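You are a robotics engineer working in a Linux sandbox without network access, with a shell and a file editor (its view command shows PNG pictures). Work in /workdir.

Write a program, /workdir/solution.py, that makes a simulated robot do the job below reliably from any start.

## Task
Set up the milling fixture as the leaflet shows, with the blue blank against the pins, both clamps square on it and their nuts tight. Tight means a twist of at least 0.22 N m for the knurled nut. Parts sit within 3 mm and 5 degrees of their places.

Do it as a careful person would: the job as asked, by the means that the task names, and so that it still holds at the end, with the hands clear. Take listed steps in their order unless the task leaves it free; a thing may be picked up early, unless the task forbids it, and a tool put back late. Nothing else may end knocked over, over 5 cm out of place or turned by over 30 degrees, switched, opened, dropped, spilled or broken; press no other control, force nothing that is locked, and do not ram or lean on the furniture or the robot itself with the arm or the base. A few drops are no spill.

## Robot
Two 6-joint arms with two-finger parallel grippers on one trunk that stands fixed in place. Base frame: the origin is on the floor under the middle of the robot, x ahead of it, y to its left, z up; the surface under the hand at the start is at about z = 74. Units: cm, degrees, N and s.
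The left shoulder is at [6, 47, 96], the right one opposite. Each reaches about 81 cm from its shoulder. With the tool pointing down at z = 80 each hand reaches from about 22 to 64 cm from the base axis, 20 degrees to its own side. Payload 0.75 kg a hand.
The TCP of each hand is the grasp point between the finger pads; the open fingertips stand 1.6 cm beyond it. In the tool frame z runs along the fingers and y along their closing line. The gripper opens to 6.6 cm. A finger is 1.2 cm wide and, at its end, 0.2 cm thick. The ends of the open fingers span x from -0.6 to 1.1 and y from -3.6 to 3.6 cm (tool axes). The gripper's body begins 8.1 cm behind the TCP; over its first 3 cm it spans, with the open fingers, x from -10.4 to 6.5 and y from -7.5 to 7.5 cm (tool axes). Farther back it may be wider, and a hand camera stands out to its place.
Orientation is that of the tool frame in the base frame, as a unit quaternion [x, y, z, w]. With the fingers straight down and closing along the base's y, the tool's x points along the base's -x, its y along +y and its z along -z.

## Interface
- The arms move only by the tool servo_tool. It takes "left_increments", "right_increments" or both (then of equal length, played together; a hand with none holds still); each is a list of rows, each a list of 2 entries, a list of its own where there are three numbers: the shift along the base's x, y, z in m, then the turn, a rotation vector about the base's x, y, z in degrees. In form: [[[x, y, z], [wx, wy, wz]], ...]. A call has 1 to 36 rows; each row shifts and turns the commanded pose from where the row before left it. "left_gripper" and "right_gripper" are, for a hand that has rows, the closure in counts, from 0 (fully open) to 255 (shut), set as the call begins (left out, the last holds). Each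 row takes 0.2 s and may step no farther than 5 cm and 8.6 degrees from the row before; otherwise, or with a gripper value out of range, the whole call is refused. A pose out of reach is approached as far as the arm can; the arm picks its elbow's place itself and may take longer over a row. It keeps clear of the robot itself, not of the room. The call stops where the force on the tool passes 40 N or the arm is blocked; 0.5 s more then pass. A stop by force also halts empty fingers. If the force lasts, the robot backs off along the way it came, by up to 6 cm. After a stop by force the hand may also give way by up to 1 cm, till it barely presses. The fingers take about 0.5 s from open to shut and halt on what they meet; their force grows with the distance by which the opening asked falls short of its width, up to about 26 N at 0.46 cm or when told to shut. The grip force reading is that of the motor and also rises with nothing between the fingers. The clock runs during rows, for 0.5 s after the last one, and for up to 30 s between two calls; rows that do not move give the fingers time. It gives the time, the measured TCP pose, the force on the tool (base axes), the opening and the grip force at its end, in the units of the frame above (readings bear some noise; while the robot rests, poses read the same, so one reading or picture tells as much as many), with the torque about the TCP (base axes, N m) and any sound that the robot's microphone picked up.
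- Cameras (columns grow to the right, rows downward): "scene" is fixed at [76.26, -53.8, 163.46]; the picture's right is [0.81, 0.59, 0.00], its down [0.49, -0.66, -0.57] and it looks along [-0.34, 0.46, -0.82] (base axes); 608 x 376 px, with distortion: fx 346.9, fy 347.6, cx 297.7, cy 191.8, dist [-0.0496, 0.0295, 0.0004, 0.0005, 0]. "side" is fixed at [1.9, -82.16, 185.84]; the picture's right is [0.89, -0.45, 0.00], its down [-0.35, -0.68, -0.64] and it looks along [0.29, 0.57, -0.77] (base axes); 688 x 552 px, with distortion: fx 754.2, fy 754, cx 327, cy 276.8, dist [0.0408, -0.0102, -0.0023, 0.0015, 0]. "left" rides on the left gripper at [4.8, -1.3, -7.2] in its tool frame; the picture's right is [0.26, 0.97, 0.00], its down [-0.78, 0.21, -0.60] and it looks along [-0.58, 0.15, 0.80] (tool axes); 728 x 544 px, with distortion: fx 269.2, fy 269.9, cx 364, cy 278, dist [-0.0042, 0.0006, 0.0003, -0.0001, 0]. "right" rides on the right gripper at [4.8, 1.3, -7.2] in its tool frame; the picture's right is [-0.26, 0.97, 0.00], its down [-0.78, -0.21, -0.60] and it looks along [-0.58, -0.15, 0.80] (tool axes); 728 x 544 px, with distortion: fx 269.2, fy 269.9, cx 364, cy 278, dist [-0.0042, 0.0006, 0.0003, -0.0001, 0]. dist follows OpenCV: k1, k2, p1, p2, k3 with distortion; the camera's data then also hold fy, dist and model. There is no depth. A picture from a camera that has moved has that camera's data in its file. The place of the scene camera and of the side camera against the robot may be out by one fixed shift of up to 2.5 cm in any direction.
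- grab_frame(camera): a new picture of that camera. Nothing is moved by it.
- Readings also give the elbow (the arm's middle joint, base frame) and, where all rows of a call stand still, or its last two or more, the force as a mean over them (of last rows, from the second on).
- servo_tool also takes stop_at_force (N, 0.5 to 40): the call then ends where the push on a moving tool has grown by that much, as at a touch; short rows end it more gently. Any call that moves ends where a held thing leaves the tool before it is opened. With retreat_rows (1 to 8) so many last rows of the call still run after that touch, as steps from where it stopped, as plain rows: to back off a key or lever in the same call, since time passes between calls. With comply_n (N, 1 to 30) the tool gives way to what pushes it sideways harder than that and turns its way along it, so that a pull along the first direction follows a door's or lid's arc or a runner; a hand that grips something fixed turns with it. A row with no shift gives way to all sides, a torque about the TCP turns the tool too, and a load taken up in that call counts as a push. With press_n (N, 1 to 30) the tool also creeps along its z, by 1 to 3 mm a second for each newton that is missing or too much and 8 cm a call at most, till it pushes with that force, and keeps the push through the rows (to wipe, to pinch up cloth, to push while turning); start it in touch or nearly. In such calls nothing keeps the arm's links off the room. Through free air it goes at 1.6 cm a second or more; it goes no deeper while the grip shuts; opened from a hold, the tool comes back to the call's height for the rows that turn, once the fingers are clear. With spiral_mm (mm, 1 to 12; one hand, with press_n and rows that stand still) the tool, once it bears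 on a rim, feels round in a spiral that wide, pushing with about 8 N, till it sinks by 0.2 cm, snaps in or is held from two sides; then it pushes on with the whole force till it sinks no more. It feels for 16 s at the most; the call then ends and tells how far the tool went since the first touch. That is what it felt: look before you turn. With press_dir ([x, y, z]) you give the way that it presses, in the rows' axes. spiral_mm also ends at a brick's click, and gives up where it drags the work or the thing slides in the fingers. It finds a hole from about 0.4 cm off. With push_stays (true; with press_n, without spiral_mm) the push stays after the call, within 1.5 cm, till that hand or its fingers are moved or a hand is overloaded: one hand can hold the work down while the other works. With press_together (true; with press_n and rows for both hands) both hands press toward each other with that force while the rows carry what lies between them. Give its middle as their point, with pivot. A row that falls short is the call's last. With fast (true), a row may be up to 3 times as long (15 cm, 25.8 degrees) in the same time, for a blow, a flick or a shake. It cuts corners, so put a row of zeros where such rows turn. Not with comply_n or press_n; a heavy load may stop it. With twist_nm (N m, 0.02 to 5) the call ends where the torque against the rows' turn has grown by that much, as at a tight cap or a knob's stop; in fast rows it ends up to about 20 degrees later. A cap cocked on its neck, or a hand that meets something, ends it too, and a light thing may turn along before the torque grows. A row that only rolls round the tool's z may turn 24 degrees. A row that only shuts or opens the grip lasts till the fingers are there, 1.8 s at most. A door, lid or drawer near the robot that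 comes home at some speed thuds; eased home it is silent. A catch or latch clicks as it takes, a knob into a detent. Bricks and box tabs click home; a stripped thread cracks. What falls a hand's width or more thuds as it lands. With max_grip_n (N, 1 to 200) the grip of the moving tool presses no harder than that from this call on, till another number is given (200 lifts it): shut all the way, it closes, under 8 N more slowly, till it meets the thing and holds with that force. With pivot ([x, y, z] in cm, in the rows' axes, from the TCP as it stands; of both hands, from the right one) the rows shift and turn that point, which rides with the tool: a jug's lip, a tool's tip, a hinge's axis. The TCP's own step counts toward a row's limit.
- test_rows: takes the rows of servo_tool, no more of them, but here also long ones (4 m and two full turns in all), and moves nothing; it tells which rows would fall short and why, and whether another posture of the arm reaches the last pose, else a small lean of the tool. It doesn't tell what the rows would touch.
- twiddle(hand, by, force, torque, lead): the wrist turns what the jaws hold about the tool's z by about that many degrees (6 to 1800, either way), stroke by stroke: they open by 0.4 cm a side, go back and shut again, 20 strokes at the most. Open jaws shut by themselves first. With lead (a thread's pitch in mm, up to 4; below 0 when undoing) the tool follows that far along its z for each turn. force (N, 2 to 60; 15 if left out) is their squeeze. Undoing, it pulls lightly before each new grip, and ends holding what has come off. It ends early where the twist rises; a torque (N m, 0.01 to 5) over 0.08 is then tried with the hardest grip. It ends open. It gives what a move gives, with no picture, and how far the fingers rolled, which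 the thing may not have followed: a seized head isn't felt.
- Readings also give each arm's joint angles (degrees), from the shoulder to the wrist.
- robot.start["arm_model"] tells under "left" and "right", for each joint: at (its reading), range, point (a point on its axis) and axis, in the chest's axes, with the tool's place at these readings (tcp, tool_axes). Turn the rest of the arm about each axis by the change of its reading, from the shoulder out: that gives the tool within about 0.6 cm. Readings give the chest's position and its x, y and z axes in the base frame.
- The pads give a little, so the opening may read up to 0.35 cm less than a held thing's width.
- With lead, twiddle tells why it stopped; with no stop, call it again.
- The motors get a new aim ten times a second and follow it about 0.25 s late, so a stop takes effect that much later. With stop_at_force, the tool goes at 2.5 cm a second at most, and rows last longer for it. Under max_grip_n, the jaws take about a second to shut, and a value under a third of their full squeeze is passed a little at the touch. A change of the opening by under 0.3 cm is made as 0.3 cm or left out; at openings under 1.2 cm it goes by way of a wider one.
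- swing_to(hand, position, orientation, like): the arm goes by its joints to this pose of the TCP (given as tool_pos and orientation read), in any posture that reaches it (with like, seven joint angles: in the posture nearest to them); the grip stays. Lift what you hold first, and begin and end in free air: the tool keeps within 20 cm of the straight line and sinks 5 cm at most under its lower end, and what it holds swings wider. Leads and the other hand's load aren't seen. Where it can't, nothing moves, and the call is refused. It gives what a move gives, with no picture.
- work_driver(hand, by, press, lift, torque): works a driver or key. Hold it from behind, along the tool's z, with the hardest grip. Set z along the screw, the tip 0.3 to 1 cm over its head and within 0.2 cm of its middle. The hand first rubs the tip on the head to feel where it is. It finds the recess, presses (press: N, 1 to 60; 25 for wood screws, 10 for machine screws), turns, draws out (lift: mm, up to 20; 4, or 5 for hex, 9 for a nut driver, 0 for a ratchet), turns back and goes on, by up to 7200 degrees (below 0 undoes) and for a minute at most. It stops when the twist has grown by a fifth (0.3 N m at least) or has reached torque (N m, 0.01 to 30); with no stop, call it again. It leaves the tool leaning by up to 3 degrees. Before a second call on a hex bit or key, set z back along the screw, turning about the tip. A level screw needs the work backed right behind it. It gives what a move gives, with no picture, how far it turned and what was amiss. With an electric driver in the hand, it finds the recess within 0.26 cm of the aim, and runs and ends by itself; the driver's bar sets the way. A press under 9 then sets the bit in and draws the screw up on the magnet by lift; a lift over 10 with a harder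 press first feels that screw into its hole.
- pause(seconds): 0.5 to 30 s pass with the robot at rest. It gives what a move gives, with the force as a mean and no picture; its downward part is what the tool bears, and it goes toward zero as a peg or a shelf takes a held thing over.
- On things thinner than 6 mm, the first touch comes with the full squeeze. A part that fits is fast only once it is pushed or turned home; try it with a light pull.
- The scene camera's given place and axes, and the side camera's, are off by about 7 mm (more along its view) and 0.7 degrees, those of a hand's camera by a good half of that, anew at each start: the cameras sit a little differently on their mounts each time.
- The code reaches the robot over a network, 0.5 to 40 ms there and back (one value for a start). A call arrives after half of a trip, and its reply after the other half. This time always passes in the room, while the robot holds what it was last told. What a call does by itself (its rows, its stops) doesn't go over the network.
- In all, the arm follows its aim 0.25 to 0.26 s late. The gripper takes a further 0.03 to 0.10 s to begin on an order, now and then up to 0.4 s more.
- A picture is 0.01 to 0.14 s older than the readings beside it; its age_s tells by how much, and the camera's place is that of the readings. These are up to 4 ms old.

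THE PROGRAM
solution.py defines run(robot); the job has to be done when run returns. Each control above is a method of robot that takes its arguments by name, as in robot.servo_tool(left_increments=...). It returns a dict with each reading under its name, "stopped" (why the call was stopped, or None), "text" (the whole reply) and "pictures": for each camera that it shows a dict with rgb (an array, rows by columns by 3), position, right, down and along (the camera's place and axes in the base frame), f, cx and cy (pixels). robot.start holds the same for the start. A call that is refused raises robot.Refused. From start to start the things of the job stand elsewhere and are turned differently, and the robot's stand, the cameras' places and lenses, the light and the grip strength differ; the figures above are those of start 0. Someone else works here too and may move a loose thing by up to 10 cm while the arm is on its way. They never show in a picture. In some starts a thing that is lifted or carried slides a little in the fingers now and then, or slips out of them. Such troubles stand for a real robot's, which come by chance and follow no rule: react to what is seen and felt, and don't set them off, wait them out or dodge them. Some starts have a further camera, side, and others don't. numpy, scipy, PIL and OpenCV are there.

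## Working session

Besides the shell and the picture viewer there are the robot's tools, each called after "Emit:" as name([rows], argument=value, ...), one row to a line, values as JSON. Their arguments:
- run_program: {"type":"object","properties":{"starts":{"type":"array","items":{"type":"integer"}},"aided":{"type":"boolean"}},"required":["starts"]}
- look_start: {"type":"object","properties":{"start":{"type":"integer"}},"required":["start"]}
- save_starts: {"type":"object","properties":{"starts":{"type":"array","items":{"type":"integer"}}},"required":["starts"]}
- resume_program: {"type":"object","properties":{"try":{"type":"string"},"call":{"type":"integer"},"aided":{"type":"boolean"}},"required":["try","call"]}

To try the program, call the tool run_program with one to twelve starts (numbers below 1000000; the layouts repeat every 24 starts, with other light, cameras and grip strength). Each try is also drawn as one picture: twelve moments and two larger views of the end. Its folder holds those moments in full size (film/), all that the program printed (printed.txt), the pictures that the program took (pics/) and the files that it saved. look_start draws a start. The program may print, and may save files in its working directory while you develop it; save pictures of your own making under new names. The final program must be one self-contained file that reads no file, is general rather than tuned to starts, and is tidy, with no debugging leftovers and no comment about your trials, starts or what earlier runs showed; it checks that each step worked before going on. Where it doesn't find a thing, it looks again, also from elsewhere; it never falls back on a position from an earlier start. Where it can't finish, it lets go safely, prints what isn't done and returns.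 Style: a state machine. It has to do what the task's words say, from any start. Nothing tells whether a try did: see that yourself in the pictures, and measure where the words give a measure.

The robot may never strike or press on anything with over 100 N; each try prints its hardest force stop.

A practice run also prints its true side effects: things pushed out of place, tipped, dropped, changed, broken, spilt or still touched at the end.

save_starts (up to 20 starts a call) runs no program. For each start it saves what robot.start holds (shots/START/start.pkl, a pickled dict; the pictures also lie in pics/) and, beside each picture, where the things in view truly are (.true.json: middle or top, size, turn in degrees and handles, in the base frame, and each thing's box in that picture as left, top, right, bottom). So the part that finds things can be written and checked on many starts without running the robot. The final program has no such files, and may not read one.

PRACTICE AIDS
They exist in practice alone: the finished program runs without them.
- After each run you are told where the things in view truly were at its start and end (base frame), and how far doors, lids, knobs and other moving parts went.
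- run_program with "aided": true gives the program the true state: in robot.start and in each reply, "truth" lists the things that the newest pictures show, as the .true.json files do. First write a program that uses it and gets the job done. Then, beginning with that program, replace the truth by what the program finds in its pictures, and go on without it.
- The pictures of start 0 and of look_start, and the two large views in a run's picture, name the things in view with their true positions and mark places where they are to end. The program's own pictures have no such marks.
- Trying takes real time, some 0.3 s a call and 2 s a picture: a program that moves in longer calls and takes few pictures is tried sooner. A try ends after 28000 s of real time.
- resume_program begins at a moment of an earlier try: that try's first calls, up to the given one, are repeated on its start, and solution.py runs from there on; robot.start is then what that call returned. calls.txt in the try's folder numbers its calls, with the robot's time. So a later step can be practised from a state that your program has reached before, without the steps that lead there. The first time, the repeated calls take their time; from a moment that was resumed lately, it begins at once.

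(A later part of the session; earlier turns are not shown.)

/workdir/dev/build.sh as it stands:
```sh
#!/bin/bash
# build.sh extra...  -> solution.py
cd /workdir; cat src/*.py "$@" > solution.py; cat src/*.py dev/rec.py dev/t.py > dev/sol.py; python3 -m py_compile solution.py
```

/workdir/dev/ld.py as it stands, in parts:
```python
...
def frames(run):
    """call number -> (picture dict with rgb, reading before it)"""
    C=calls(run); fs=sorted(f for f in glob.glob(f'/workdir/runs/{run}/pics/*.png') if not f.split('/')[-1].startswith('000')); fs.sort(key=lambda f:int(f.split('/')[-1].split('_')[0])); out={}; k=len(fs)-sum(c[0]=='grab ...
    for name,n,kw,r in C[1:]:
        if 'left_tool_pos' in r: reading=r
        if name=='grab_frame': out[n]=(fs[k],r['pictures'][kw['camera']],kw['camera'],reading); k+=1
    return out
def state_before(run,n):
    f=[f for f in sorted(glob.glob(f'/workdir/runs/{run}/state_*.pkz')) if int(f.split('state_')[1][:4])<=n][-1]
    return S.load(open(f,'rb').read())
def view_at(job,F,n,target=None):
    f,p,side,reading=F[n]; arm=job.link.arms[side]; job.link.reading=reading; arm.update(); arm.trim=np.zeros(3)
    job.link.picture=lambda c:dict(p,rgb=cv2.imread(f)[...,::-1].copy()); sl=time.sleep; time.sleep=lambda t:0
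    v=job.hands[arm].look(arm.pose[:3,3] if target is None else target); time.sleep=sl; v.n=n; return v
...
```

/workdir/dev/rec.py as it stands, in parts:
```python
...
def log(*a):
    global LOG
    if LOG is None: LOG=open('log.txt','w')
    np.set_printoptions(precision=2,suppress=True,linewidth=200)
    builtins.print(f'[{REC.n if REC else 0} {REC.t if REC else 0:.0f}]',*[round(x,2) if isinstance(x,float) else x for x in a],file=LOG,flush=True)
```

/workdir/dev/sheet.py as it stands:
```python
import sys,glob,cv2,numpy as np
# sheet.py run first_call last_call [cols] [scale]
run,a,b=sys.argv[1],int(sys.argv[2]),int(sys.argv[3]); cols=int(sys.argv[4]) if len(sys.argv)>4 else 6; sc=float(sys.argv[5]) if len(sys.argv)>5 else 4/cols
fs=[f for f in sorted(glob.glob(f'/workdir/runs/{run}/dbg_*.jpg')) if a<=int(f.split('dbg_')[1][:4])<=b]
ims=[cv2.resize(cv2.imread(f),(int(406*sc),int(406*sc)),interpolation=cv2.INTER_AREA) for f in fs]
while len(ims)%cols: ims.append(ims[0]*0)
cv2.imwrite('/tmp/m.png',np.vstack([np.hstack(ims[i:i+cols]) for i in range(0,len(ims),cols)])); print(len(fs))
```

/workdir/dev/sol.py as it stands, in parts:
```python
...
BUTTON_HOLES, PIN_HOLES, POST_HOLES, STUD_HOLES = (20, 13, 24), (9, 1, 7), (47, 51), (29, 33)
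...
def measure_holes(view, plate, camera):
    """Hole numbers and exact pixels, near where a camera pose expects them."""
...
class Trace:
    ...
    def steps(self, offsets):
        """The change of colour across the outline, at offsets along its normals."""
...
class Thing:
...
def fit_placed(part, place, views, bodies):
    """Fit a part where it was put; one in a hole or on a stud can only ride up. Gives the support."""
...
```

```bash
cd /workdir; cat src/50_plan.py; cat dev/ld.py; cat dev/rec.py
```

```text
# ---------------------------------------------------------------- planning

# The gripper keeps clear of the robot's deck on the far side of this plane.
DECK_NORMAL, DECK_DISTANCE = np.array([0.866, 0, 0.5]), 65.0


@dataclass(eq=False)
class Hold:
    """A way to hold a part: its pose in the tool's frame.

    A rough hold, aslant or end to end, only serves to lift a lying peg to a better spot; it gives the span it needs.
    """
    pose: np.ndarray
    cost: float
    lying: bool = False
    span: float = 0.0


@dataclass
class Carry:
    """One arm's way with a part: the tool's pose where it takes it and where it leaves it."""
    cost: float
    arm: Arm
    hold: Hold
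    pick: np.ndarray
    opening: float
    place: Place
    drop: np.ndarray
    leaving: float


def holding(point, heading, lean, depth):
    """The part's pose in a tool that pinches a point of it, with the fingers' lowest corner so far below that."""
    corner = np.array([0.38 + 0.55 * np.sign(lean) * min(1, abs(lean) / (10 * DEG)), 0, 1.6])
    down = np.array([np.sin(lean), 0, np.cos(lean)])
    pinch = np.array([0.38, 0, corner[2] - (depth - (corner[0] - 0.38) * down[0]) / down[2]])
    return frame(pinch) @ inverse(tool_frame(point, heading, lean))


@functools.cache
def holds_of(kind):
    holds = []
    for degrees in (0, 10, 18, 25, 30, 35, 40, 45, 50, -10, -18, -25, -30, -35, -40, -45, -50):
        lean = degrees * DEG
        cost = 0.6 * (degrees / 40) ** 2 + 0.008 * max(0, abs(degrees) - 40) ** 2 + 0.8 * (degrees < 0)
        if kind == "blank":
            holds += [Hold(holding([0, y, 0.8], np.pi / 2, lean, 0.6), cost + 2 * abs(y)) for y in (0, -1, 1)]
        elif kind == "clamp":
            holds += [Hold(holding([x, 0, 0.8], heading, lean, 0.6), cost + 0.6 * abs(x - 1.4))
                      for x in (1.4, 0, 3) for heading in (0, np.pi)]
        elif kind == "washer":
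            holds.append(Hold(holding([0, 0, 0.2], 0, lean, 0.45), cost))
            if abs(degrees) < 20:
                holds.append(Hold(holding([0, 0, 0.25], 0, lean, 0.24), cost + 2))
        elif kind == "nut":
            holds.append(Hold(holding([0, 0, 1.15], 0, lean, 0.7), cost))
        else:
            length, lying = HEIGHTS[kind], frame(rotation=rot_y(np.pi / 2))
            height = min(length - 0.4, 2.5)
            shank_hidden = degrees < 15
            holds.append(Hold(holding([0, 0, height], 0, lean, 0.7), cost + 0.5 * shank_hidden))
            ways = [(height, heading, 0.0) for heading in (0, 180) if degrees % 10 == 0 or abs(degrees) == 45]
            if abs(degrees) in (0, 25, 35, 45):
                ways += [(height, heading, 2.7) for heading in (40, 140, 220, 320)]
                ways += [(length / 2, heading, length) for heading in (90, 270)]
            for along, heading, span in ways:
                pose = holding([along, 0, 0], heading * DEG, lean, 0.56) @ lying
                holds.append(Hold(pose, cost + (7 if span else 1), True, span))
    return holds


def turns_of(kind):
    """The turns about its own z under which a part is the same."""
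    step = {"blank": 180, "clamp": 360}.get(kind, 15)
    return [frame(rotation=rot_z(angle)) for angle in np.arange(0, 360, step) * DEG]


def strain(arm, tool):
    """How awkward a pose is for an arm: 0 when easy, more where it has failed before, infinite when out of reach."""
    q = arm.solve(tool)
    if q is None:
        return np.inf
    spare = np.minimum(q - JOINT_LOW, JOINT_HIGH - q) / DEG
    over_deck = carry(chain(arm.shoulder, q)[0], [-3, 0, -8]) @ DECK_NORMAL - DECK_DISTANCE
    if over_deck < 0:
        return np.inf
    limits = 2 * (np.maximum(1 - np.r_[spare, over_deck] / [20, 10, 20, 30, 20, 25, 2], 0) ** 2).sum()
    failures = sum(np.all(np.abs(twist(other, tool)) < np.repeat([1.5, 12 * DEG], 3)) for other in arm.failed)
    return float(limits + 0.05 * q[5] ** 2 + 3 * failures)


def crowding(around, bench, tool, opening, closed=0.0):
    """The cost of having the hand near other things as it comes down to a pose; infinite where it would touch."""
    fingers = np.vstack([carry(pose, shape.corners) for shape, pose in fingers_at(tool, opening)])
    if carry(tool, PALM.corners)[:, 2].min() < bench + 0.4 or fingers[:, 2].min() < bench - 0.05:
        return np.inf
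    gap = around.hand_gap(tool, opening, closed)
    if gap > 0.05:
        gap = min(gap, around.hand_gap(shifted(tool, 1.5 * UP), opening))
    return 5 * max(0, 1 - gap / 0.8) ** 2 if gap > 0.05 else np.inf


class Stance:
    """The best ways for the hands to have one part at one pose."""

    def __init__(self, world, part, pose, spares):
        self.kind, self.pose, self.spares = part.kind, pose, spares
        self.bench = min(world.bench, carry(pose, part.shape.corners)[:, 2].min())
        self.around = Surroundings(world.bodies(part), pose[:3, 3])
        self.found = {}

    def best(self, arm, hold):
        """The cost, the tool's pose and the fingers' opening."""
        if (arm, hold) not in self.found:
            tools = [self.pose @ turn @ inverse(hold.pose) for turn in turns_of(self.kind)]
            tools = [tool for tool in tools if abs(tool[2, 1]) < 0.1 and tool[2, 2] < -0.62]
            best, width = (np.inf, None, None), WIDTHS[self.kind]
            for cost, tool in sorted(((strain(arm, tool), tool) for tool in tools), key=lambda pair: pair[0]):
                if cost < best[0] and arm.solve(shifted(tool, 4 * UP), 3 * DEG) is not None:
                    for spare, extra in self.spares:
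                        opening = (hold.span or width) + 2 * spare
                        if cost + extra < best[0]:
                            total = cost + extra + crowding(self.around, self.bench, tool, opening, width - 0.15)
                            best = min(best, (total, tool, opening), key=lambda way: way[0])
            self.found[arm, hold] = best
        return self.found[arm, hold]


TAKING, LEAVING = ((0.7, 0), (0.45, 0.6), (0.3, 1.5)), ((0.55, 0), (0.35, 0.3))
RELAY_COST = 4.0


def ranked(stance, arms):
    """Each arm and hold that is possible in a stance, the cheapest first."""
    ways = [(stance.best(arm, hold)[0] + hold.cost, arm, hold) for arm in arms for hold in holds_of(stance.kind)]
    return sorted([way for way in ways if way[0] < np.inf], key=lambda way: way[0])


def cheapest(ways, stance):
    """The way that is best when it also has to serve in another stance."""
    best = (np.inf, None, None)
    for cost, arm, hold in ways:
        if cost < best[0]:
            best = min(best, (cost + stance.best(arm, hold)[0], arm, hold), key=lambda way: way[0])
    return best


def central_spots(world, arms):
    """Spots on the bench, those that suit both arms first."""
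    spots = [spot for spot in level_grid([42, 0, world.bench], 18, 31, 0.4).reshape(-1, 3) if world.margin(spot) > 4]
    return sorted(spots, key=lambda spot: max(np.linalg.norm(spot - arm.shoulder) for arm in arms))


def relay_places(world, part, arms):
    """Free places that suit both arms, each with the cost of leaving the part there."""
    places = []
    if part.kind in PEGS:
        places = [(0, in_hole(world.plate, hole)) for hole in np.flatnonzero((RINGS == "-") & (HOLES[:, 0] < -2))]
        places = [(cost, place) for cost, place in places if not world.occupied(Thing(part.kind, place.pose))
                  and np.linalg.norm(place.pose[:3, 3] - part.pose[:3, 3]) > 1]
        if is_upright(part.pose):
            return places
    rest = rests(part.kind)[-1][0]
    turns = np.arange(0, {"blank": 180, "washer": 1, "nut": 1}.get(part.kind, 360), 22.5) * DEG
    used = []
    for spot in central_spots(world, arms):
        if len(used) < 10 and all(np.linalg.norm(spot - other) > 3 for other in used):
            around = Surroundings(world.bodies(part), spot, 12)
            poses = [frame(spot, rot_z(turn)) @ rest for turn in turns]
            poses = [pose for pose in poses if around.gap(part.shape, pose) > 1.5
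                     and min(map(world.margin, carry(pose, part.shape.corners))) > 1.5]
            places += [(2 * (part.kind in PEGS), Place(pose)) for pose in poses]
            used += [spot] if poses else []
    return places


def plan_carry(world, arms, part, goal, held=None, direct=True):
    """The next carry on the best way to the goal: straight there, or to a place where the part is taken anew.

    For a part that is in a hand already, held gives the arm and the hold.
    """
    start = Stance(world, part, part.pose, TAKING)
    end = Stance(world, part, shifted(goal.pose, goal.release * UP), LEAVING)
    firsts = [(0, *held)] if held else ranked(start, arms)
    best, arm, hold = cheapest(firsts if direct else [], end)
    choice = (arm, hold, goal, end)
    if firsts and best > RELAY_COST + firsts[0][0]:
        lasts = ranked(end, arms)
        for extra, place in relay_places(world, part, arms):
            middle = Stance(world, part, place.pose, TAKING)
            cost, arm, hold = cheapest(firsts[:20], middle)
            cost += RELAY_COST + extra
            if cost < best:
                onward = cheapest([way for way in lasts if way[2].lying != is_upright(place.pose)][:12], middle)[0]
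                cost += onward if onward < np.inf else 30 if place.entry else 60
            if cost < best:
                best, choice = cost, (arm, hold, place, middle)
    if best == np.inf:
        return None
    arm, hold, place, stance = choice
    return Carry(best, arm, hold, *start.best(arm, hold)[1:], place, *stance.best(arm, hold)[1:])


@dataclass
class Drag:
    """A level stroke with the shut fingertips pressed on a part, and where it should leave the part."""
    cost: float
    arm: Arm
    start: np.ndarray
    stroke: np.ndarray
    result: np.ndarray


def slid(part, point, stroke):
    """The poses through which a flat part trails when a point of it is moved."""
    poses, count = [part.pose], int(np.linalg.norm(stroke) / 0.7) + 1
    for _ in range(count):
        middle = carry(poses[-1], part.shape.middle)
        across = np.cross(UP, carry(poses[-1], point) - middle)
        turn = across @ stroke / count / (part.shape.radius ** 2 + across @ across)
        poses.append(moved(poses[-1], np.r_[stroke / count - turn * across, turn * UP], middle))
    return poses


def drag_start(world, arm, around, contact, stroke):
    """The cost and the tool's pose for shut fingertips on a point, clear for a stroke."""
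    best = (np.inf, None)
    for lean in (0, 15, 25, 32, 37, 42):
        tool = tool_frame(contact, arm.bearing(contact), lean * DEG)
        tool = shifted(tool, contact - carry(tool, FINGERTIP + [0.5 if lean else 0, 0, 0.3]))
        poses = [shifted(tool, share * stroke) for share in (-0.05, 0.5, 1)]
        cost = np.mean([strain(arm, pose) for pose in poses])
        if cost < best[0]:
            cost += np.mean([crowding(around, world.bench, pose, 0) for pose in poses])
            best = min(best, (cost, tool), key=lambda way: way[0])
    return best


def plan_drag(world, arms, part):
    """A drag that brings a far or hemmed-in blank or clamp to where it can be picked up; or None."""
    arm = min(arms, key=lambda arm: np.linalg.norm(arm.shoulder - part.middle))
    inward = unit((arm.shoulder - part.middle) * [1, 1, 0])
    around = Surroundings(world.bodies(part), part.middle)
    points = box([0], (-6.2, 0, 6.2), [1.2]) if part.kind == "blank" else box((1.4, 4.3), [0], [1.2])
    least, best = min(0.5, around.gap(part.shape, shifted(part.pose, 0.1 * UP))), None
    for point, swerve, length in itertools.product(points, (0, 35, -35, 70, -70), (3, 6, 9)):
        stroke = rot_z(swerve * DEG) @ inward * length
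        cost, start = drag_start(world, arm, around, carry(part.pose, point), stroke)
        if cost + 0.15 * length >= (best.cost if best else np.inf):
            continue
        poses = slid(part, point, stroke)
        gap = min(around.gap(part.shape, shifted(pose, 0.1 * UP)) for pose in poses[1:])
        if gap >= least and min(map(world.margin, carry(poses[-1], part.shape.corners))) > 3:
            picks = ranked(Stance(world, part, poses[-1], TAKING), [arm])
            cost += picks[0][0] if picks else 20 - length * np.cos(swerve * DEG)
            cost += 0.15 * length + 2 * max(0, 1.5 - gap)
            if best is None or cost < best.cost:
                best = Drag(cost, arm, start, stroke, poses[-1])
    return best
import sys,pickle,glob,json; sys.path.insert(0,'/workdir/dev')
import sol as S
from sol import *
np.set_printoptions(precision=2,suppress=True,linewidth=200)
def calls(run):
    f=open(f'/workdir/runs/{run}/calls.pkl','rb'); out=[]
    try:
        while True: out.append(pickle.load(f))
    except EOFError: return out
def getview(path):
    v=View.__new__(View); v.__dict__.update(pickle.load(open(path+'.pkl','rb'))); v.field=None
    if 'fingers' not in v.__dict__: v.fingers=fingers_at(v.tool,v.opening)
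    return v
def joint_log(run,side,first=None):
    C=calls(run)
    class R: start=C[0][3] if first is None else first; Refused=KeyError
    l=Link(R()); a=l.arms[side]; rows=[]
    for name,n,kw,r in C[1:]:
        if name=='swing_to' and kw['hand']==side: a.aim=from_quaternion(kw['position'],kw['orientation'])
        for s,w in kw.get(side+'_increments',[]): a.aim=twisted(a.aim,np.r_[np.array(s)*100,np.array(w)*DEG])
        if 'time' in r:
            l.reading=r; a.update()
            if side+'_increments' in kw: rows.append((n,len(kw[side+'_increments']),joints_at(a.shoulder,a.aim)/DEG,a.q/DEG,a.force))
    return rows

def draw(view,shape,pose,bodies=(),half=60,scale=3.4,centre=None,col=(0,255,0)):
    c=view.project(carry(pose,shape.middle)) if centre is None else np.array(centre,float)
    M=np.array([[scale,0,(half-c[0])*scale],[0,scale,(half-c[1])*scale]]); n=int(2*half*scale)
    im=cv2.warpAffine(view.rgb,M,(n,n),flags=cv2.INTER_CUBIC)
    t=Trace(view,shape,pose,bodies)
    for p in t.pixels@M[:,:2].T+M[:,2]: cv2.circle(im,(int(p[0]*16),int(p[1]*16)),18,col,-1,cv2.LINE_AA,4)
    return im
def sheet(ims,cols,out='/tmp/m.png'):
    ims=list(ims); H=max(i.shape[0] for i in ims);W=max(i.shape[1] for i in ims)
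    ims=[cv2.copyMakeBorder(i,0,H-i.shape[0],0,W-i.shape[1],0) for i in ims]
    while len(ims)%cols: ims.append(ims[0]*0)
    cv2.imwrite(out,np.vstack([np.hstack(ims[i:i+cols]) for i in range(0,len(ims),cols)])[...,::-1])
def label(im,t):
    cv2.putText(im,t,(4,16),0,.5,(0,0,0),3); cv2.putText(im,t,(4,16),0,.5,(255,255,0),1); return im
def picture(run,n,side): 
    return cv2.imread(f'/workdir/runs/{run}/pics/{n:03d}_{side}.png')[...,::-1].copy()
def surveyed(run):
    link,survey,views=S.load(open(sorted(glob.glob(f'/workdir/runs/{run}/state_*.pkz'))[0],'rb').read())
    for side in ('left','right'):
        fs=sorted(glob.glob(f'/workdir/runs/{run}/pics/*_{side}.png'))[1:]
        for v,f in zip([v for v in views if v.arm.side==side],fs): v.rgb=cv2.imread(f)[...,::-1].copy(); v.field=None
    return link,survey,views

def frames(run):
    """call number -> (picture dict with rgb, reading before it)"""
    C=calls(run); fs=sorted(f for f in glob.glob(f'/workdir/runs/{run}/pics/*.png') if not f.split('/')[-1].startswith('000')); fs.sort(key=lambda f:int(f.split('/')[-1].split('_')[0])); out={}; k=len(fs)-sum(c[0]=='grab_frame' for c in C); reading=C[0][3]
    for name,n,kw,r in C[1:]:
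        if 'left_tool_pos' in r: reading=r
        if name=='grab_frame': out[n]=(fs[k],r['pictures'][kw['camera']],kw['camera'],reading); k+=1
    return out
def state_before(run,n):
    f=[f for f in sorted(glob.glob(f'/workdir/runs/{run}/state_*.pkz')) if int(f.split('state_')[1][:4])<=n][-1]
    return S.load(open(f,'rb').read())
def view_at(job,F,n,target=None):
    f,p,side,reading=F[n]; arm=job.link.arms[side]; job.link.reading=reading; arm.update(); arm.trim=np.zeros(3)
    job.link.picture=lambda c:dict(p,rgb=cv2.imread(f)[...,::-1].copy()); sl=time.sleep; time.sleep=lambda t:0
    v=job.hands[arm].look(arm.pose[:3,3] if target is None else target); time.sleep=sl; v.n=n; return v
def wmap(W,arms=(),extra=(),sc=5,text=''):
    im=np.full((75*sc,130*sc,3),255,np.uint8)
    P=lambda p:np.int32(np.c_[(65-p[:,1])*sc,(85-p[:,0])*sc])
    cv2.polylines(im,[P(W.outline.reshape(-1,2))],True,(150,120,60))
    col=dict(button=(0,0,0),pin=(0,160,160),post=(200,150,0),blank=(0,0,255),clamp=(60,60,60),nut=(0,150,0),washer=(200,0,200))
    for t in W.things:
        c=carry(t.pose,t.shape.corners); h=cv2.convexHull(P(c))
        if t.kind in col: cv2.fillConvexPoly(im,h,col[t.kind])
        else: cv2.polylines(im,[h],True,(100,100,100))
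        if t.kind in PEGS and not is_upright(t.pose) or t.kind=='clamp': cv2.line(im,*map(tuple,P(carry(t.pose,[[0,0,1.8],[0,0,7]] if t.kind in PEGS else [[0,0,0],[-5,0,0]])).tolist()),(255,0,0))
    for sh,p in extra: cv2.polylines(im,[cv2.convexHull(P(carry(p,sh.corners)))],True,(255,0,0))
    for a in arms:
        for r in (59,70): cv2.circle(im,tuple(P(a.shoulder[None])[0].tolist()),r*sc,(200,200,200))
    return label(im,text)
def dataset(kinds,pat='*'):
    out=[]
    for f in sorted(glob.glob(f'/tmp/ds_{pat}.pkl')):
        for d in pickle.load(open(f,'rb')):
            if d['kind'] in kinds and d['views']:
                vs=[]
                for x in d['views']:
                    v=View.__new__(View); v.__dict__.update(x); v.field=v.colours=None; v.fingers=fingers_at(v.tool,v.opening); vs.append(v)
                d['views']=vs; d['B']=[(SHAPES[k],p) for k,p in d['bodies']]; out.append(d)
    return out

# ---- development only
import builtins, pickle, time, sys, zlib, base64, traceback
class Rec:
    """records every call"""
    def __init__(s,robot,first=0): s.r=robot; s.start=robot.start; s.Refused=robot.Refused; s.n=first; s.f=open('calls.pkl','wb'); pickle.dump(('start',first,{},{k:v for k,v in robot.start.items()}),s.f); s.t=0
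    def __getattr__(s,name):
        def f(**kw):
            r=getattr(s.r,name)(**kw); s.n+=1; s.t=r.get('time',s.t)
            d=dict(r); d['pictures']={c:{k:v for k,v in p.items() if k!='rgb'} for c,p in r.get('pictures',{}).items()}
            pickle.dump((name,s.n,kw,d),s.f); s.f.flush(); return r
        return f
LOG=None; REC=None
def log(*a):
    global LOG
    if LOG is None: LOG=open('log.txt','w')
    np.set_printoptions(precision=2,suppress=True,linewidth=200)
    builtins.print(f'[{REC.n if REC else 0} {REC.t if REC else 0:.0f}]',*[round(x,2) if isinstance(x,float) else x for x in a],file=LOG,flush=True)
```

```bash
cd /workdir; awk -F'[][ ]' '$2>=100 && $2<=140' runs/035_start68/log.txt | cut -c1-220; grep -h "PLACED.* button" runs/03[0-5]*/log.txt | awk '{print $4,$6}' | sort | awk '{a[$1]=a[$1]" "$2} END{for(k in a) print k,a[k]}'; for k in pin post washer nut clamp blank; do echo $k; grep -h "PLACED.* $k" runs/03[0-5]*/log.txt | awk '{print $4,$6}' | sort | awk '{n[$1]++; if(n[$1]<12) a[$1]=a[$1]" "$2} END{for(k in a) print k,n[k],a[k]}'; done
```

```text
[102 169]  held 0.64 [ 1.4 -0.3 -1.9] [-0.   2.2  0.1] trim [0.1 0.4 0.1] w 1.25 
[103 171]  aligned [-0.3  0.4 -0.2] [0.4 0.2 0.2] F [ 4.5 -8.9 -2.4]
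[104 173]  brought [-0.3  0.6  2.8] [ 0.4  0.2 -0.1] F [ 1.1 -1.8 10.2]
[107 175]  see CHECK button 0.74 [-0.2  0.6  0.1] -0.2 trim [0.1 0.4 0.1]
[107 175] ===== 2 button [28.99 -5.94 74.74] right cost 5.9 open 2.8/2.5 pick [28.45 -4.64 76.  ] h-68 l40 drop [ 37.98 -18.17  78.14] h150 l-50  cpu 3
[110 189]  see PICK button 0.64 [-0.  -0.7 -0.5] 0.1 trim [0. 0. 0.]
[112 192]  took [ 0.4 -0.1  0.4] w 1.25
[116 202]  held 0.39 [-0.8  0.3  0. ] [ 0.   0.1 -0. ] trim [0.4 0.  0.4] w 1.25 [0.39, 0.39]
[117 204]  aligned [ 0.4  0.4 -0. ] [-0.  -0.1  0. ] F [-2.3 -3.3  1.8]
[118 205]  brought [ 0.5 -0.1  0.3] [-0.4  0.   0. ] F [-1.4 -4.   3. ]
[119 205]  held 0.45 [-5.2  0.1 -1.9] [-0.   8.8 -0.1] trim [ 0.4 -0.1  0.4] w 1.25 
[119 205]  entered [-0.6  0.3  6.2] [-4.9 -7.5 -0. ] F [-1.4 -4.   3. ]
[122 208]  see PLACED1 button 0.45 [-0.1  0.1  3. ] 0.0
[128 219]  see PLACED3 button 0.29 [0.1 0.  0.4] 0.0
[128 219]  see PLACED3 button 0.19 [ 0.1 -0.  10.7] 0.1
[128 219] PRINT check: the button is not where it was put
[128 219] check -> SEARCH
PLACED1  0.17 0.30 0.36 0.42 0.43 0.44 0.45 0.45 0.45 0.45 0.46 0.47 0.47 0.48 0.48 0.49 0.49 0.49 0.49 0.49 0.51 0.52 0.52 0.52 0.52 0.52 0.53 0.53 0.53 0.54 0.54 0.54 0.54 0.55 0.56 0.56 0.56 0.56 0.57 0.57 0.57 0.57 0.58 0.58 0.58 0.58 0.58 0.58 0.58 0.59 0.61 0.62 0.62 0.63 0.63 0.63 0.63 0.63 0.63 0.63 0.64 0.65 0.66 0.66 0.67 0.69
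PLACED3  0.03 0.14 0.17 0.19 0.29 0.29 0.49
pin
PLACED1 54  0.49 0.50 0.52 0.52 0.53 0.53 0.53 0.54 0.54 0.55 0.55
post
PLACED1 41  0.54 0.57 0.62 0.63 0.63 0.64 0.64 0.64 0.64 0.65 0.66
washer
PLACED1 36  0.55 0.56 0.58 0.59 0.59 0.60 0.63 0.64 0.65 0.65 0.66
nut
PLACED1 572  0.39 0.39 0.40 0.40 0.41 0.41 0.42 0.42 0.43 0.44 0.44
clamp
PLACED1 36  0.66 0.68 0.71 0.71 0.71 0.72 0.72 0.72 0.72 0.73 0.73
PLACED3 35  0.54 0.56 0.57 0.57 0.58 0.58 0.58 0.59 0.59 0.61 0.61
blank
PLACED1 35  0.49 0.54 0.88 0.88 0.89 0.89 0.89 0.89 0.89 0.90 0.90
PLACED3 33  0.55 0.57 0.74 0.76 0.76 0.76 0.77 0.77 0.77 0.77 0.77
```

```bash
cd /workdir; grep -H "PLACED3 button\|PLACED1 button 0.[123]" runs/03[0-5]*/log.txt runs/02[3-9]*/log.txt | cut -c1-160; python3 dev/sheet.py 035_start68 116 128 4; awk -F'[][ ]' '$2>=128' runs/035_start68/log.txt | cut -c1-200 | head -30
```

```text
runs/030_start49/log.txt:[135 209]  see PLACED1 button 0.36 [-0.  -0.2  0.7] 0.0
runs/030_start51/log.txt:[135 226]  see PLACED1 button 0.17 [-0.3  0.2  7.5] 0.0
runs/030_start51/log.txt:[141 237]  see PLACED3 button 0.03 [-0.2 -0.   4.2] 0.0
runs/030_start51/log.txt:[141 237]  see PLACED3 button 0.17 [ 1.6 -0.2 11.5] 0.4
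runs/031_start54/log.txt:[131 212]  see PLACED3 button 0.49 [ 0.1 -0.1  0.1] 0.0
runs/031_start55/log.txt:[138 271]  see PLACED1 button 0.30 [0.1 0.  7.1] 0.0
runs/031_start55/log.txt:[144 282]  see PLACED3 button 0.14 [ 0.   0.1 -5.6] 0.0
runs/031_start55/log.txt:[144 282]  see PLACED3 button 0.29 [-0.5 -1.9 11.6] -0.9
runs/035_start68/log.txt:[128 219]  see PLACED3 button 0.29 [0.1 0.  0.4] 0.0
runs/035_start68/log.txt:[128 219]  see PLACED3 button 0.19 [ 0.1 -0.  10.7] 0.1
runs/023_start32/log.txt:[129 210]  see PLACED1 button 0.22 [ 0.  -0.  -4.3] 0.0
runs/023_start32/log.txt:[137 231]  see PLACED3 button 0.19 [-0.1 -0.1 -4.7] 0.0
7
[128 219]  see PLACED3 button 0.29 [0.1 0.  0.4] 0.0
[128 219]  see PLACED3 button 0.19 [ 0.1 -0.  10.7] 0.1
[128 219] PRINT check: the button is not where it was put
[128 219] check -> SEARCH
[175 281]  NOTE on top plate [] cpu 41
[182 323]  NOTE on top stand [] cpu 21
[182 323] !!! TROUBLE search no button is to be seen
[182 323] PRINT search: no button is to be seen
[184 355] recover -> CHOOSE
[184 355] choose -> SEARCH
[224 404]  NOTE on top plate [] cpu 39
[231 446]  NOTE on top stand [] cpu 20
[231 446] !!! TROUBLE search no button is to be seen
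[231 446] PRINT search: no button is to be seen
[233 478] recover -> CHOOSE
[233 478] choose -> SEARCH
[273 526]  NOTE on top plate [] cpu 39
[280 568]  NOTE on top stand [] cpu 21
[280 568] !!! TROUBLE search no button is to be seen
[280 568] PRINT search: no button is to be seen
[282 600] recover -> CHOOSE
[282 600] choose -> SEARCH
[322 648]  NOTE on top plate [] cpu 37
[329 690]  NOTE on top stand [] cpu 24
[329 690] !!! TROUBLE search no button is to be seen
[329 690] PRINT search: no button is to be seen
[329 690] PRINT not done: a button is not in its place
[329 690] PRINT not done: a pin is not in its place
[329 690] PRINT not done: a pin is not in its place
[329 690] PRINT not done: a pin is not in its place
```

View /tmp/m.png

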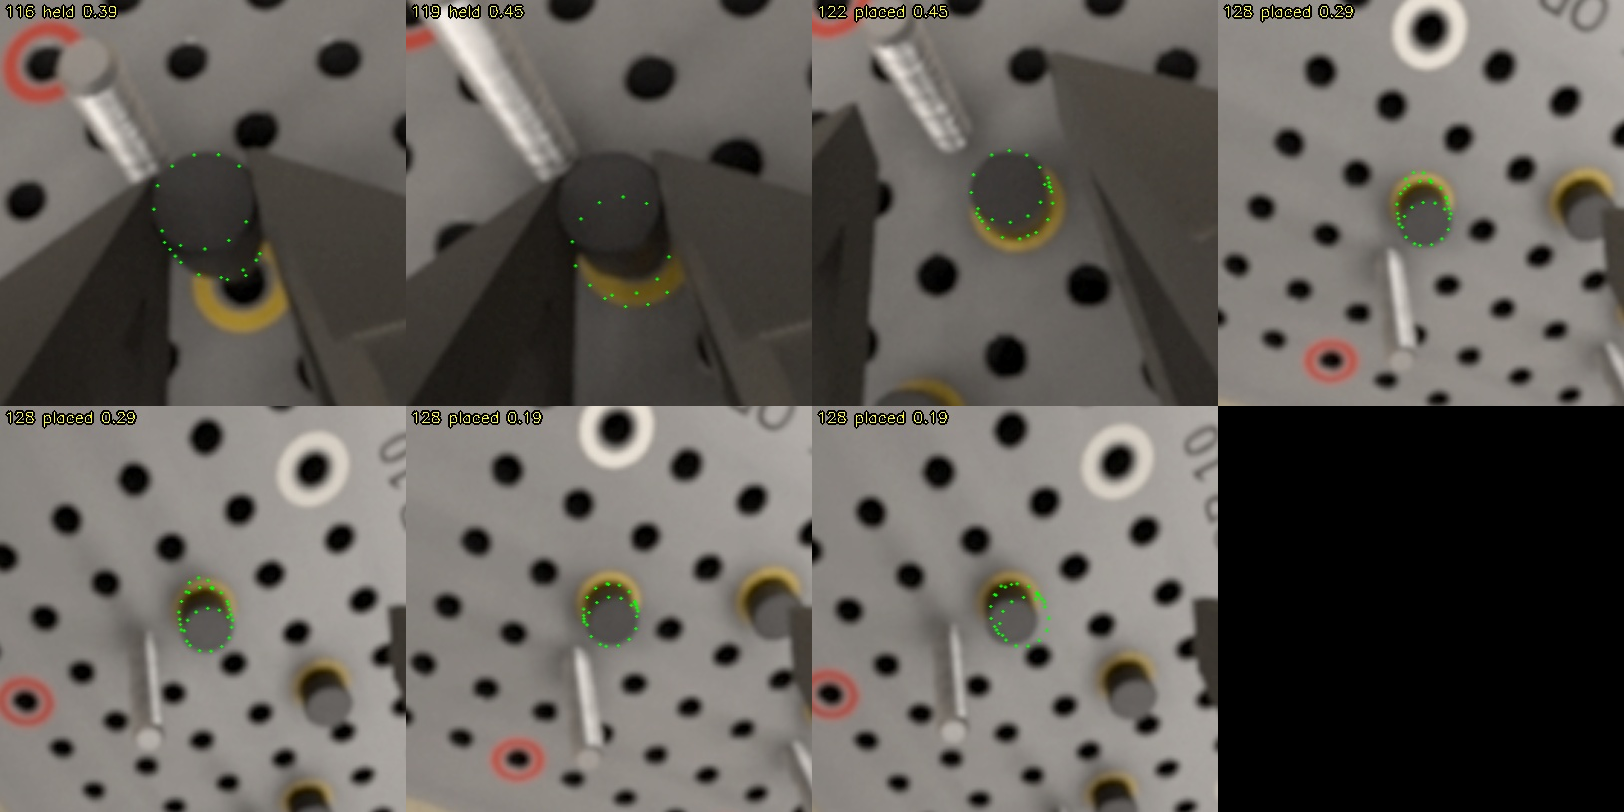

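```bash
cd /workdir; bash dev/build.sh dev/rec.py dev/t.py dev/hook.py; cat > dev/t52.py <<'E'
from ld import *
import re
# triples of far views: support for buttons in all three button holes, seated or not
for run in sys.argv[1:]:
    F=frames(run); ns=sorted(F)
    L=open(f'/workdir/runs/{run}/log.txt').read().split('\n')
    ends=sorted({int(l[1:].split()[0]) for l in L if 'PLACED3 button' in l or 'PLACED3 pin' in l or 'on top plate' in l})[:4]
    sets=[[n for n in ns if n<=e][-3:] for e in ends]
    first=int(sorted(glob.glob(f'/workdir/runs/{run}/state_*.pkz'))[0].split('state_')[1][:4])
    sets=[ns[1:4],ns[3:6],ns[16:19]]+sets
    for s in sets:
        job=state_before(run,max(s[0],first)); W=job.world
        views=[view_at(job,F,n,W.plate[:3,3]) for n in s]
        out=[]
        for k in range(3):
            place=job.steps[k][1]; part=Thing('button',place.pose)
            bodies=[(t.shape,t.pose) for t in W.things if t.kind!='button']
            sup=fit_placed(part,place,views,bodies); z=(part.pose-place.pose)[2,3]
            holes=sum(BUTTON_HOLES[k] in measure_holes(v,W.plate,v.pose)[0] for v in views)
            out.append(f"{'SEAT' if k<len(job.seated) and s[0]>=first else 'none'} {sup:.2f} z{z*10:+.1f} holes {holes}")
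        print(run,s,' | '.join(out))
E
cd dev; python3 t52.py 035_start68 030_start51 031_start5{2,3,4,5} & python3 t52.py 031_start5{6,7,8,9} 035_start6{4,5,6} > /tmp/o2; wait; cat /tmp/o2
```

```text
035_start68 [8, 10, 12] none 0.32 z-7.1 holes 3 | none 0.13 z+2.8 holes 3 | none -0.05 z-3.0 holes 3
035_start68 [12, 14, 16] none 0.09 z+3.8 holes 3 | none 0.17 z+3.3 holes 3 | none -0.03 z-2.5 holes 3
035_start68 [38, 40, 42] none 0.07 z+2.0 holes 3 | none 0.25 z-4.3 holes 3 | none 0.29 z+3.4 holes 3
035_start68 [124, 126, 128] SEAT 0.49 z+0.1 holes 0 | SEAT 0.42 z+0.6 holes 0 | none 0.29 z+0.4 holes 0
035_start68 [171, 173, 175] SEAT 0.43 z+0.2 holes 0 | SEAT 0.36 z+0.5 holes 0 | none 0.28 z+2.2 holes 0
035_start68 [220, 222, 224] SEAT 0.44 z+0.2 holes 0 | SEAT 0.37 z+0.5 holes 0 | none 0.25 z+2.2 holes 0
035_start68 [269, 271, 273] SEAT 0.43 z+0.2 holes 0 | SEAT 0.37 z+0.5 holes 0 | none 0.25 z+2.1 holes 0
030_start51 [8, 10, 12] none 0.26 z-4.0 holes 3 | none 0.30 z-2.1 holes 3 | none 0.30 z-4.8 holes 3
030_start51 [12, 14, 16] none 0.13 z+3.3 holes 3 | none 0.22 z+3.1 holes 3 | none 0.16 z+2.3 holes 3
030_start51 [38, 40, 42] none 0.07 z+2.4 holes 2 | none 0.23 z-6.6 holes 3 | none 0.21 z-5.7 holes 3
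030_start51 [137, 139, 141] SEAT 0.41 z+0.5 holes 0 | SEAT 0.38 z+1.7 holes 0 | none 0.02 z+4.7 holes 0
030_start51 [183, 185, 187] SEAT 0.32 z+1.8 holes 0 | SEAT 0.30 z+1.3 holes 0 | none -0.01 z+4.6 holes 0
030_start51 [231, 233, 235] SEAT 0.34 z+1.8 holes 0 | SEAT 0.31 z+1.2 holes 0 | none -0.02 z+4.0 holes 0
030_start51 [279, 281, 283] SEAT 0.32 z+1.8 holes 0 | SEAT 0.29 z+1.4 holes 0 | none 0.00 z+5.1 holes 0
031_start52 [8, 10, 12] none 0.47 z-7.3 holes 3 | none 0.44 z-6.5 holes 3 | none 0.17 z+3.3 holes 3
031_start52 [12, 14, 16] none 0.15 z+4.0 holes 3 | none 0.19 z+3.4 holes 3 | none 0.18 z+2.6 holes 3
031_start52 [38, 40, 42] none 0.08 z+1.8 holes 3 | none 0.12 z-4.4 holes 3 | none 0.11 z-2.3 holes 3
031_start52 [100, 102, 104] none 0.45 z-4.9 holes 3 | none 0.50 z-5.5 holes 3 | none 0.13 z+5.4 holes 3
031_start52 [148, 150, 152] none 0.47 z-5.0 holes 3 | none 0.49 z-5.4 holes 3 | none 0.14 z+5.4 holes 3
031_start52 [248, 250, 252] SEAT 0.37 z+1.0 holes 0 | none 0.49 z-5.5 holes 3 | none 0.14 z+5.3 holes 3
031_start52 [296, 298, 300] SEAT 0.37 z+1.0 holes 0 | none 0.50 z-5.4 holes 3 | none 0.14 z+5.4 holes 3
031_start53 [8, 10, 12] none 0.35 z-6.3 holes 3 | none 0.27 z-1.9 holes 3 | none 0.33 z-5.9 holes 3
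031_start53 [12, 14, 16] none 0.15 z+3.7 holes 3 | none 0.19 z+3.4 holes 3 | none 0.20 z+2.5 holes 3
031_start53 [38, 40, 42] none 0.24 z-7.3 holes 2 | none 0.29 z-7.2 holes 3 | none 0.27 z-6.6 holes 3
031_start53 [102, 104, 106] none 0.48 z-4.1 holes 3 | none 0.49 z-4.6 holes 3 | none 0.49 z-6.2 holes 3
031_start53 [161, 163, 165] none 0.49 z-4.2 holes 3 | none 0.49 z-4.6 holes 3 | none 0.49 z-6.2 holes 3
031_start53 [220, 222, 224] none 0.50 z-4.2 holes 3 | none 0.49 z-4.6 holes 3 | none 0.49 z-6.2 holes 3
031_start53 [279, 281, 283] none 0.47 z-4.2 holes 3 | none 0.50 z-4.7 holes 3 | none 0.50 z-6.2 holes 3
031_start54 [8, 10, 12] none 0.18 z-4.8 holes 3 | none 0.18 z+3.5 holes 3 | none 0.10 z+2.1 holes 3
031_start54 [12, 14, 16] none 0.16 z+3.2 holes 3 | none 0.17 z+3.0 holes 3 | none 0.08 z+2.2 holes 3
031_start54 [38, 40, 42] none 0.46 z-6.3 holes 3 | none 0.46 z-4.8 holes 3 | none 0.56 z-3.7 holes 3
031_start54 [127, 129, 131] SEAT 0.58 z-0.1 holes 0 | none 0.49 z+0.1 holes 0 | none 0.48 z-5.5 holes 3
031_start54 [168, 170, 172] SEAT 0.60 z-0.1 holes 0 | SEAT 0.49 z+0.3 holes 0 | none 0.49 z-4.3 holes 3
031_start54 [215, 217, 219] SEAT 0.57 z-0.0 holes 0 | SEAT 0.49 z+0.3 holes 0 | none 0.49 z-4.3 holes 3
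031_start54 [262, 264, 266] SEAT 0.59 z-0.1 holes 0 | SEAT 0.50 z+0.1 holes 0 | none 0.48 z-4.3 holes 3
031_start55 [8, 10, 12] none 0.48 z-7.2 holes 3 | none 0.46 z-6.5 holes 3 | none 0.15 z+3.6 holes 3
031_start55 [12, 14, 16] none -0.04 z-1.8 holes 3 | none 0.16 z+2.7 holes 3 | none 0.02 z-1.7 holes 3
031_start55 [38, 40, 42] none 0.13 z+2.0 holes 2 | none 0.07 z-4.0 holes 3 | none 0.17 z+3.9 holes 3
031_start55 [100, 102, 104] none 0.46 z-5.0 holes 3 | none 0.49 z-5.5 holes 3 | none 0.48 z-6.7 holes 3
031_start55 [140, 142, 144] none 0.14 z-5.6 holes 0 | none 0.50 z-6.3 holes 3 | none 0.16 z+4.3 holes 2
031_start55 [186, 188, 190] none 0.10 z+6.9 holes 0 | none 0.50 z-5.5 holes 3 | none 0.11 z+5.3 holes 3
031_start55 [251, 253, 255] SEAT 0.29 z+1.2 holes 0 | none 0.49 z-5.5 holes 3 | none 0.48 z-6.7 holes 3
031_start56 [8, 10, 12] none 0.25 z-4.2 holes 3 | none 0.33 z-2.5 holes 3 | none 0.29 z-4.8 holes 3
031_start56 [12, 14, 16] none 0.11 z+3.6 holes 3 | none 0.21 z+3.1 holes 3 | none 0.18 z+2.2 holes 3
031_start56 [38, 40, 42] none 0.07 z+1.6 holes 3 | none 0.22 z-6.5 holes 3 | none 0.21 z-5.6 holes 3
031_start56 [102, 104, 106] none 0.49 z-4.2 holes 3 | none 0.48 z-4.6 holes 3 | none 0.50 z-6.2 holes 3
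031_start56 [162, 164, 166] none 0.48 z-4.0 holes 3 | none 0.49 z-4.5 holes 3 | none 0.48 z-6.2 holes 3
031_start56 [229, 231, 233] none 0.48 z-4.0 holes 3 | none 0.49 z-4.5 holes 3 | none 0.48 z-6.1 holes 3
031_start56 [329, 331, 333] SEAT 0.35 z+1.6 holes 0 | none 0.48 z-4.5 holes 3 | none 0.49 z-6.1 holes 3
031_start57 [8, 10, 12] none 0.24 z-6.2 holes 3 | none 0.12 z+3.7 holes 3 | none 0.12 z+2.4 holes 3
031_start57 [12, 14, 16] none -0.01 z-1.5 holes 3 | none 0.11 z+2.5 holes 3 | none -0.07 z-2.7 holes 3
031_start57 [38, 40, 42] none 0.41 z-6.3 holes 2 | none 0.42 z-4.8 holes 3 | none 0.50 z-4.0 holes 3
031_start57 [102, 104, 106] none 0.46 z-6.0 holes 3 | none 0.46 z-4.7 holes 3 | none 0.49 z-4.2 holes 3
031_start57 [164, 166, 168] none 0.44 z-6.0 holes 3 | none 0.46 z-4.6 holes 3 | none 0.48 z-4.2 holes 3
031_start57 [219, 221, 223] none 0.43 z-6.0 holes 3 | none 0.47 z-4.6 holes 3 | none 0.49 z-4.2 holes 3
031_start57 [274, 276, 278] none 0.45 z-5.9 holes 3 | none 0.47 z-4.5 holes 3 | none 0.48 z-4.2 holes 3
031_start58 [8, 10, 12] none 0.50 z-7.9 holes 3 | none 0.53 z-7.4 holes 3 | none 0.15 z+3.2 holes 3
031_start58 [12, 14, 16] none -0.04 z-1.4 holes 3 | none 0.17 z+2.9 holes 3 | none 0.02 z-1.6 holes 3
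031_start58 [38, 40, 42] none 0.08 z+1.9 holes 3 | none 0.08 z-5.1 holes 3 | none 0.12 z-5.1 holes 3
031_start58 [100, 102, 104] none 0.49 z-6.1 holes 3 | none 0.47 z-6.5 holes 3 | none 0.13 z+4.0 holes 3
031_start58 [148, 150, 152] none 0.46 z-6.0 holes 3 | none 0.49 z-6.3 holes 3 | none 0.13 z+4.6 holes 3
031_start58 [196, 198, 200] none 0.47 z-6.0 holes 3 | none 0.49 z-6.4 holes 3 | none 0.13 z+4.3 holes 3
031_start58 [244, 246, 248] none 0.47 z-6.1 holes 3 | none 0.48 z-6.4 holes 3 | none 0.14 z+4.2 holes 3
031_start59 [8, 10, 12] none 0.30 z-6.4 holes 3 | none 0.39 z-6.6 holes 3 | none 0.18 z-6.4 holes 2
031_start59 [12, 14, 16] none 0.17 z+3.5 holes 3 | none 0.19 z+2.6 holes 3 | none 0.14 z+1.9 holes 2
031_start59 [38, 40, 42] none 0.12 z+2.7 holes 3 | none 0.04 z-2.7 holes 3 | none 0.14 z+3.7 holes 3
031_start59 [100, 102, 104] none 0.46 z-5.1 holes 3 | none 0.50 z-5.4 holes 3 | none 0.47 z-6.6 holes 3
031_start59 [148, 150, 152] none 0.46 z-5.1 holes 3 | none 0.49 z-5.5 holes 3 | none 0.48 z-6.7 holes 2
031_start59 [202, 204, 206] none 0.46 z-5.0 holes 3 | none 0.50 z-5.5 holes 3 | none 0.47 z-6.7 holes 2
031_start59 [250, 252, 254] none 0.46 z-5.1 holes 3 | none 0.51 z-5.5 holes 3 | none 0.46 z-6.6 holes 2
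035_start64 [8, 10, 12] none 0.33 z-5.8 holes 3 | none 0.29 z-1.8 holes 3 | none 0.31 z-5.3 holes 3
035_start64 [12, 14, 16] none 0.16 z+3.6 holes 3 | none 0.19 z+3.4 holes 3 | none 0.22 z+2.5 holes 3
035_start64 [38, 40, 42] none 0.06 z+1.8 holes 3 | none 0.25 z-6.6 holes 3 | none 0.21 z-5.8 holes 3
035_start65 [8, 10, 12] none 0.33 z-5.9 holes 3 | none 0.32 z-4.3 holes 3 | none 0.43 z-7.0 holes 3
035_start65 [12, 14, 16] none 0.13 z+2.6 holes 3 | none 0.16 z+3.0 holes 3 | none -0.01 z-1.8 holes 3
035_start65 [38, 40, 42] none 0.03 z-2.3 holes 1 | none 0.06 z-5.1 holes 3 | none 0.12 z-5.6 holes 3
035_start66 [8, 10, 12] none 0.44 z-7.6 holes 3 | none 0.19 z+3.7 holes 3 | none 0.48 z-8.2 holes 3
035_start66 [12, 14, 16] none 0.13 z+3.7 holes 3 | none 0.18 z+3.5 holes 3 | none -0.03 z-2.7 holes 3
035_start66 [38, 40, 42] none 0.42 z-6.4 holes 3 | none 0.46 z-5.0 holes 3 | none 0.51 z-4.0 holes 3
```

```bash
cd /workdir; cat dev/t48.py; cat /tmp/e.py; cat dev/x31.py; cat dev/t50.py dev/t51.py
```

```text
# regression test of the survey's detection
import sys; sys.path.insert(0,'/workdir/dev')
from ld import *
import warnings; warnings.simplefilter('error',RuntimeWarning)
for run in sys.argv[1:]:
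    n0=int(sorted(glob.glob(f'/workdir/runs/{run}/state_*.pkz'))[0].split('state_')[1][:4]); job=state_before(run,n0); F=frames(run); views=[]
    for n in F:
        if n<=n0:
            f,p,side,reading=F[n]; arm=job.link.arms[side]; job.link.reading=reading; arm.update(); arm.trim=np.zeros(3)
            v=View(dict(p,rgb=cv2.imread(f)[...,::-1].copy())); v.arm,v.opening=arm,arm.width; views.append(arm.place(v))
    old=[(t.kind,t.middle) for t in job.world.things[3:]]; job.world.things=job.world.things[:3]; job.take_stock(views,COUNTS); W=job.world
    print(run,'missing',{k:c-len(W.of_kind(k)) for k,c in COUNTS.items() if len(W.of_kind(k))<c},'new',[(t.kind,*t.middle.round(1).tolist()) for t in W.things[3:] if not any(k==t.kind and np.linalg.norm(m-t.middle)<.5 for k,m in old)],flush=True)
def sub(path,a,b):
    s=open('/workdir/src/'+path).read(); assert s.count(a)==1,(path,s.count(a),a); open('/workdir/src/'+path,'w').write(s.replace(a,b))
def run(robot):
    job,c=resume_any(robot,CANDS); DROP=c[2]; hook(); done=set(); tr=Hand.travel; log(c)
    def travel(h,goal,**k):
        if h.part and job.state is State.PLACE and h.part.kind in DROP and h.part.kind not in done and job.plan.place is job.step[1]:
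            done.add(h.part.kind); tr(h,shifted(goal,np.array(DROP[h.part.kind])),**k); h.arm.grip(h.arm.width+1.5); h.arm.grip(0); log('NOTE DROPPED',h.part.kind); raise Stopped('dropped on purpose')
        return tr(h,goal,**k)
    Hand.travel=travel; ch=Job.choose
    Job.choose=lambda j:State.DONE if len(j.seated)>=c[3] else ch(j)
    go(job)
import sys; sys.path.insert(0,'/workdir/dev')
from ld import *
for run,side,ns in [('035_start67','left',(262,263,264)),('032_start60','left',(244,245,246)),('032_start63','right',(248,249,250,251,252))]:
    C=calls(run)
    class R: start=C[0][3]; Refused=KeyError
    l=Link(R()); a=l.arms[side]
    for name,n,kw,r in C[1:]:
        if name=='swing_to' and kw['hand']==side: a.aim=from_quaternion(kw['position'],kw['orientation'])
        for s,w in kw.get(side+'_increments',[]): a.aim=twisted(a.aim,np.r_[np.array(s)*100,np.array(w)*DEG])
        if n in ns:
            l.reading=r; a.update(); J=jacobian(a.shoulder,a.q); tau=J[:3].T@np.array(r[side+'_force'])/100+J[3:].T@np.array(r[side+'_ft_torque'])
            print(run[-2:],n,'beyond',((joints_at(a.shoulder,a.aim)-a.q-a.lag_at(a.q,np.zeros(6)))/DEG),'tau',-tau)
for run,a,b,k in [('035_start71',520,811,10),('035_start70',295,711,9)]:
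    job=state_before(run,b-10); F=frames(run); cl=job.seated[k]; pl=job.steps[k][1]; out=[]
    for n in F:
        if a<=n<=b:
            v=view_at(job,F,n,pl.pose[:3,3])
            if np.linalg.norm(v.eye-cl.middle)<20:
                t=Thing('clamp',pl.pose); s=fit_placed(t,pl,[v],job.world.bodies(cl)); w=twist(pl.pose,t.pose)
                if s>.45: out.append(f'{n}:{w[5]/DEG:.1f}')
    print(run,*out)
import sys; sys.path.insert(0,'/workdir/dev')
from ld import *
run,a,b,side=sys.argv[1],int(sys.argv[2]),int(sys.argv[3]),sys.argv[4]
job=state_before(run,a); C=calls(run); arm=job.link.arms[side]; F=frames(run); seat=job.step[1].pose[:3,3]; ims=[]
for name,n,kw,r in C[1:]:
    if a<=n<=b:
        if n in F:
            v=view_at(job,F,n,seat); ims.append(v.rgb[150:500,180:560]); print(n,'pic trim',arm.trim); continue
        job.link.reading=r; arm.update(); c=np.vstack([carry(p,s.corners) for s,p in fingers_at(arm.pose,arm.width)]); t=carry(arm.pose,FINGERTIP)-seat
        print(n,name[:5],len(kw.get(side+'_increments',[])),'tip',t,'over clamp',round(c[:,2].min()-seat[2]+.4,2),f'h{heading_of(arm.pose)/DEG:.0f}','w',arm.width,'F',r[side+'_force'])
sheet(ims,4)
```

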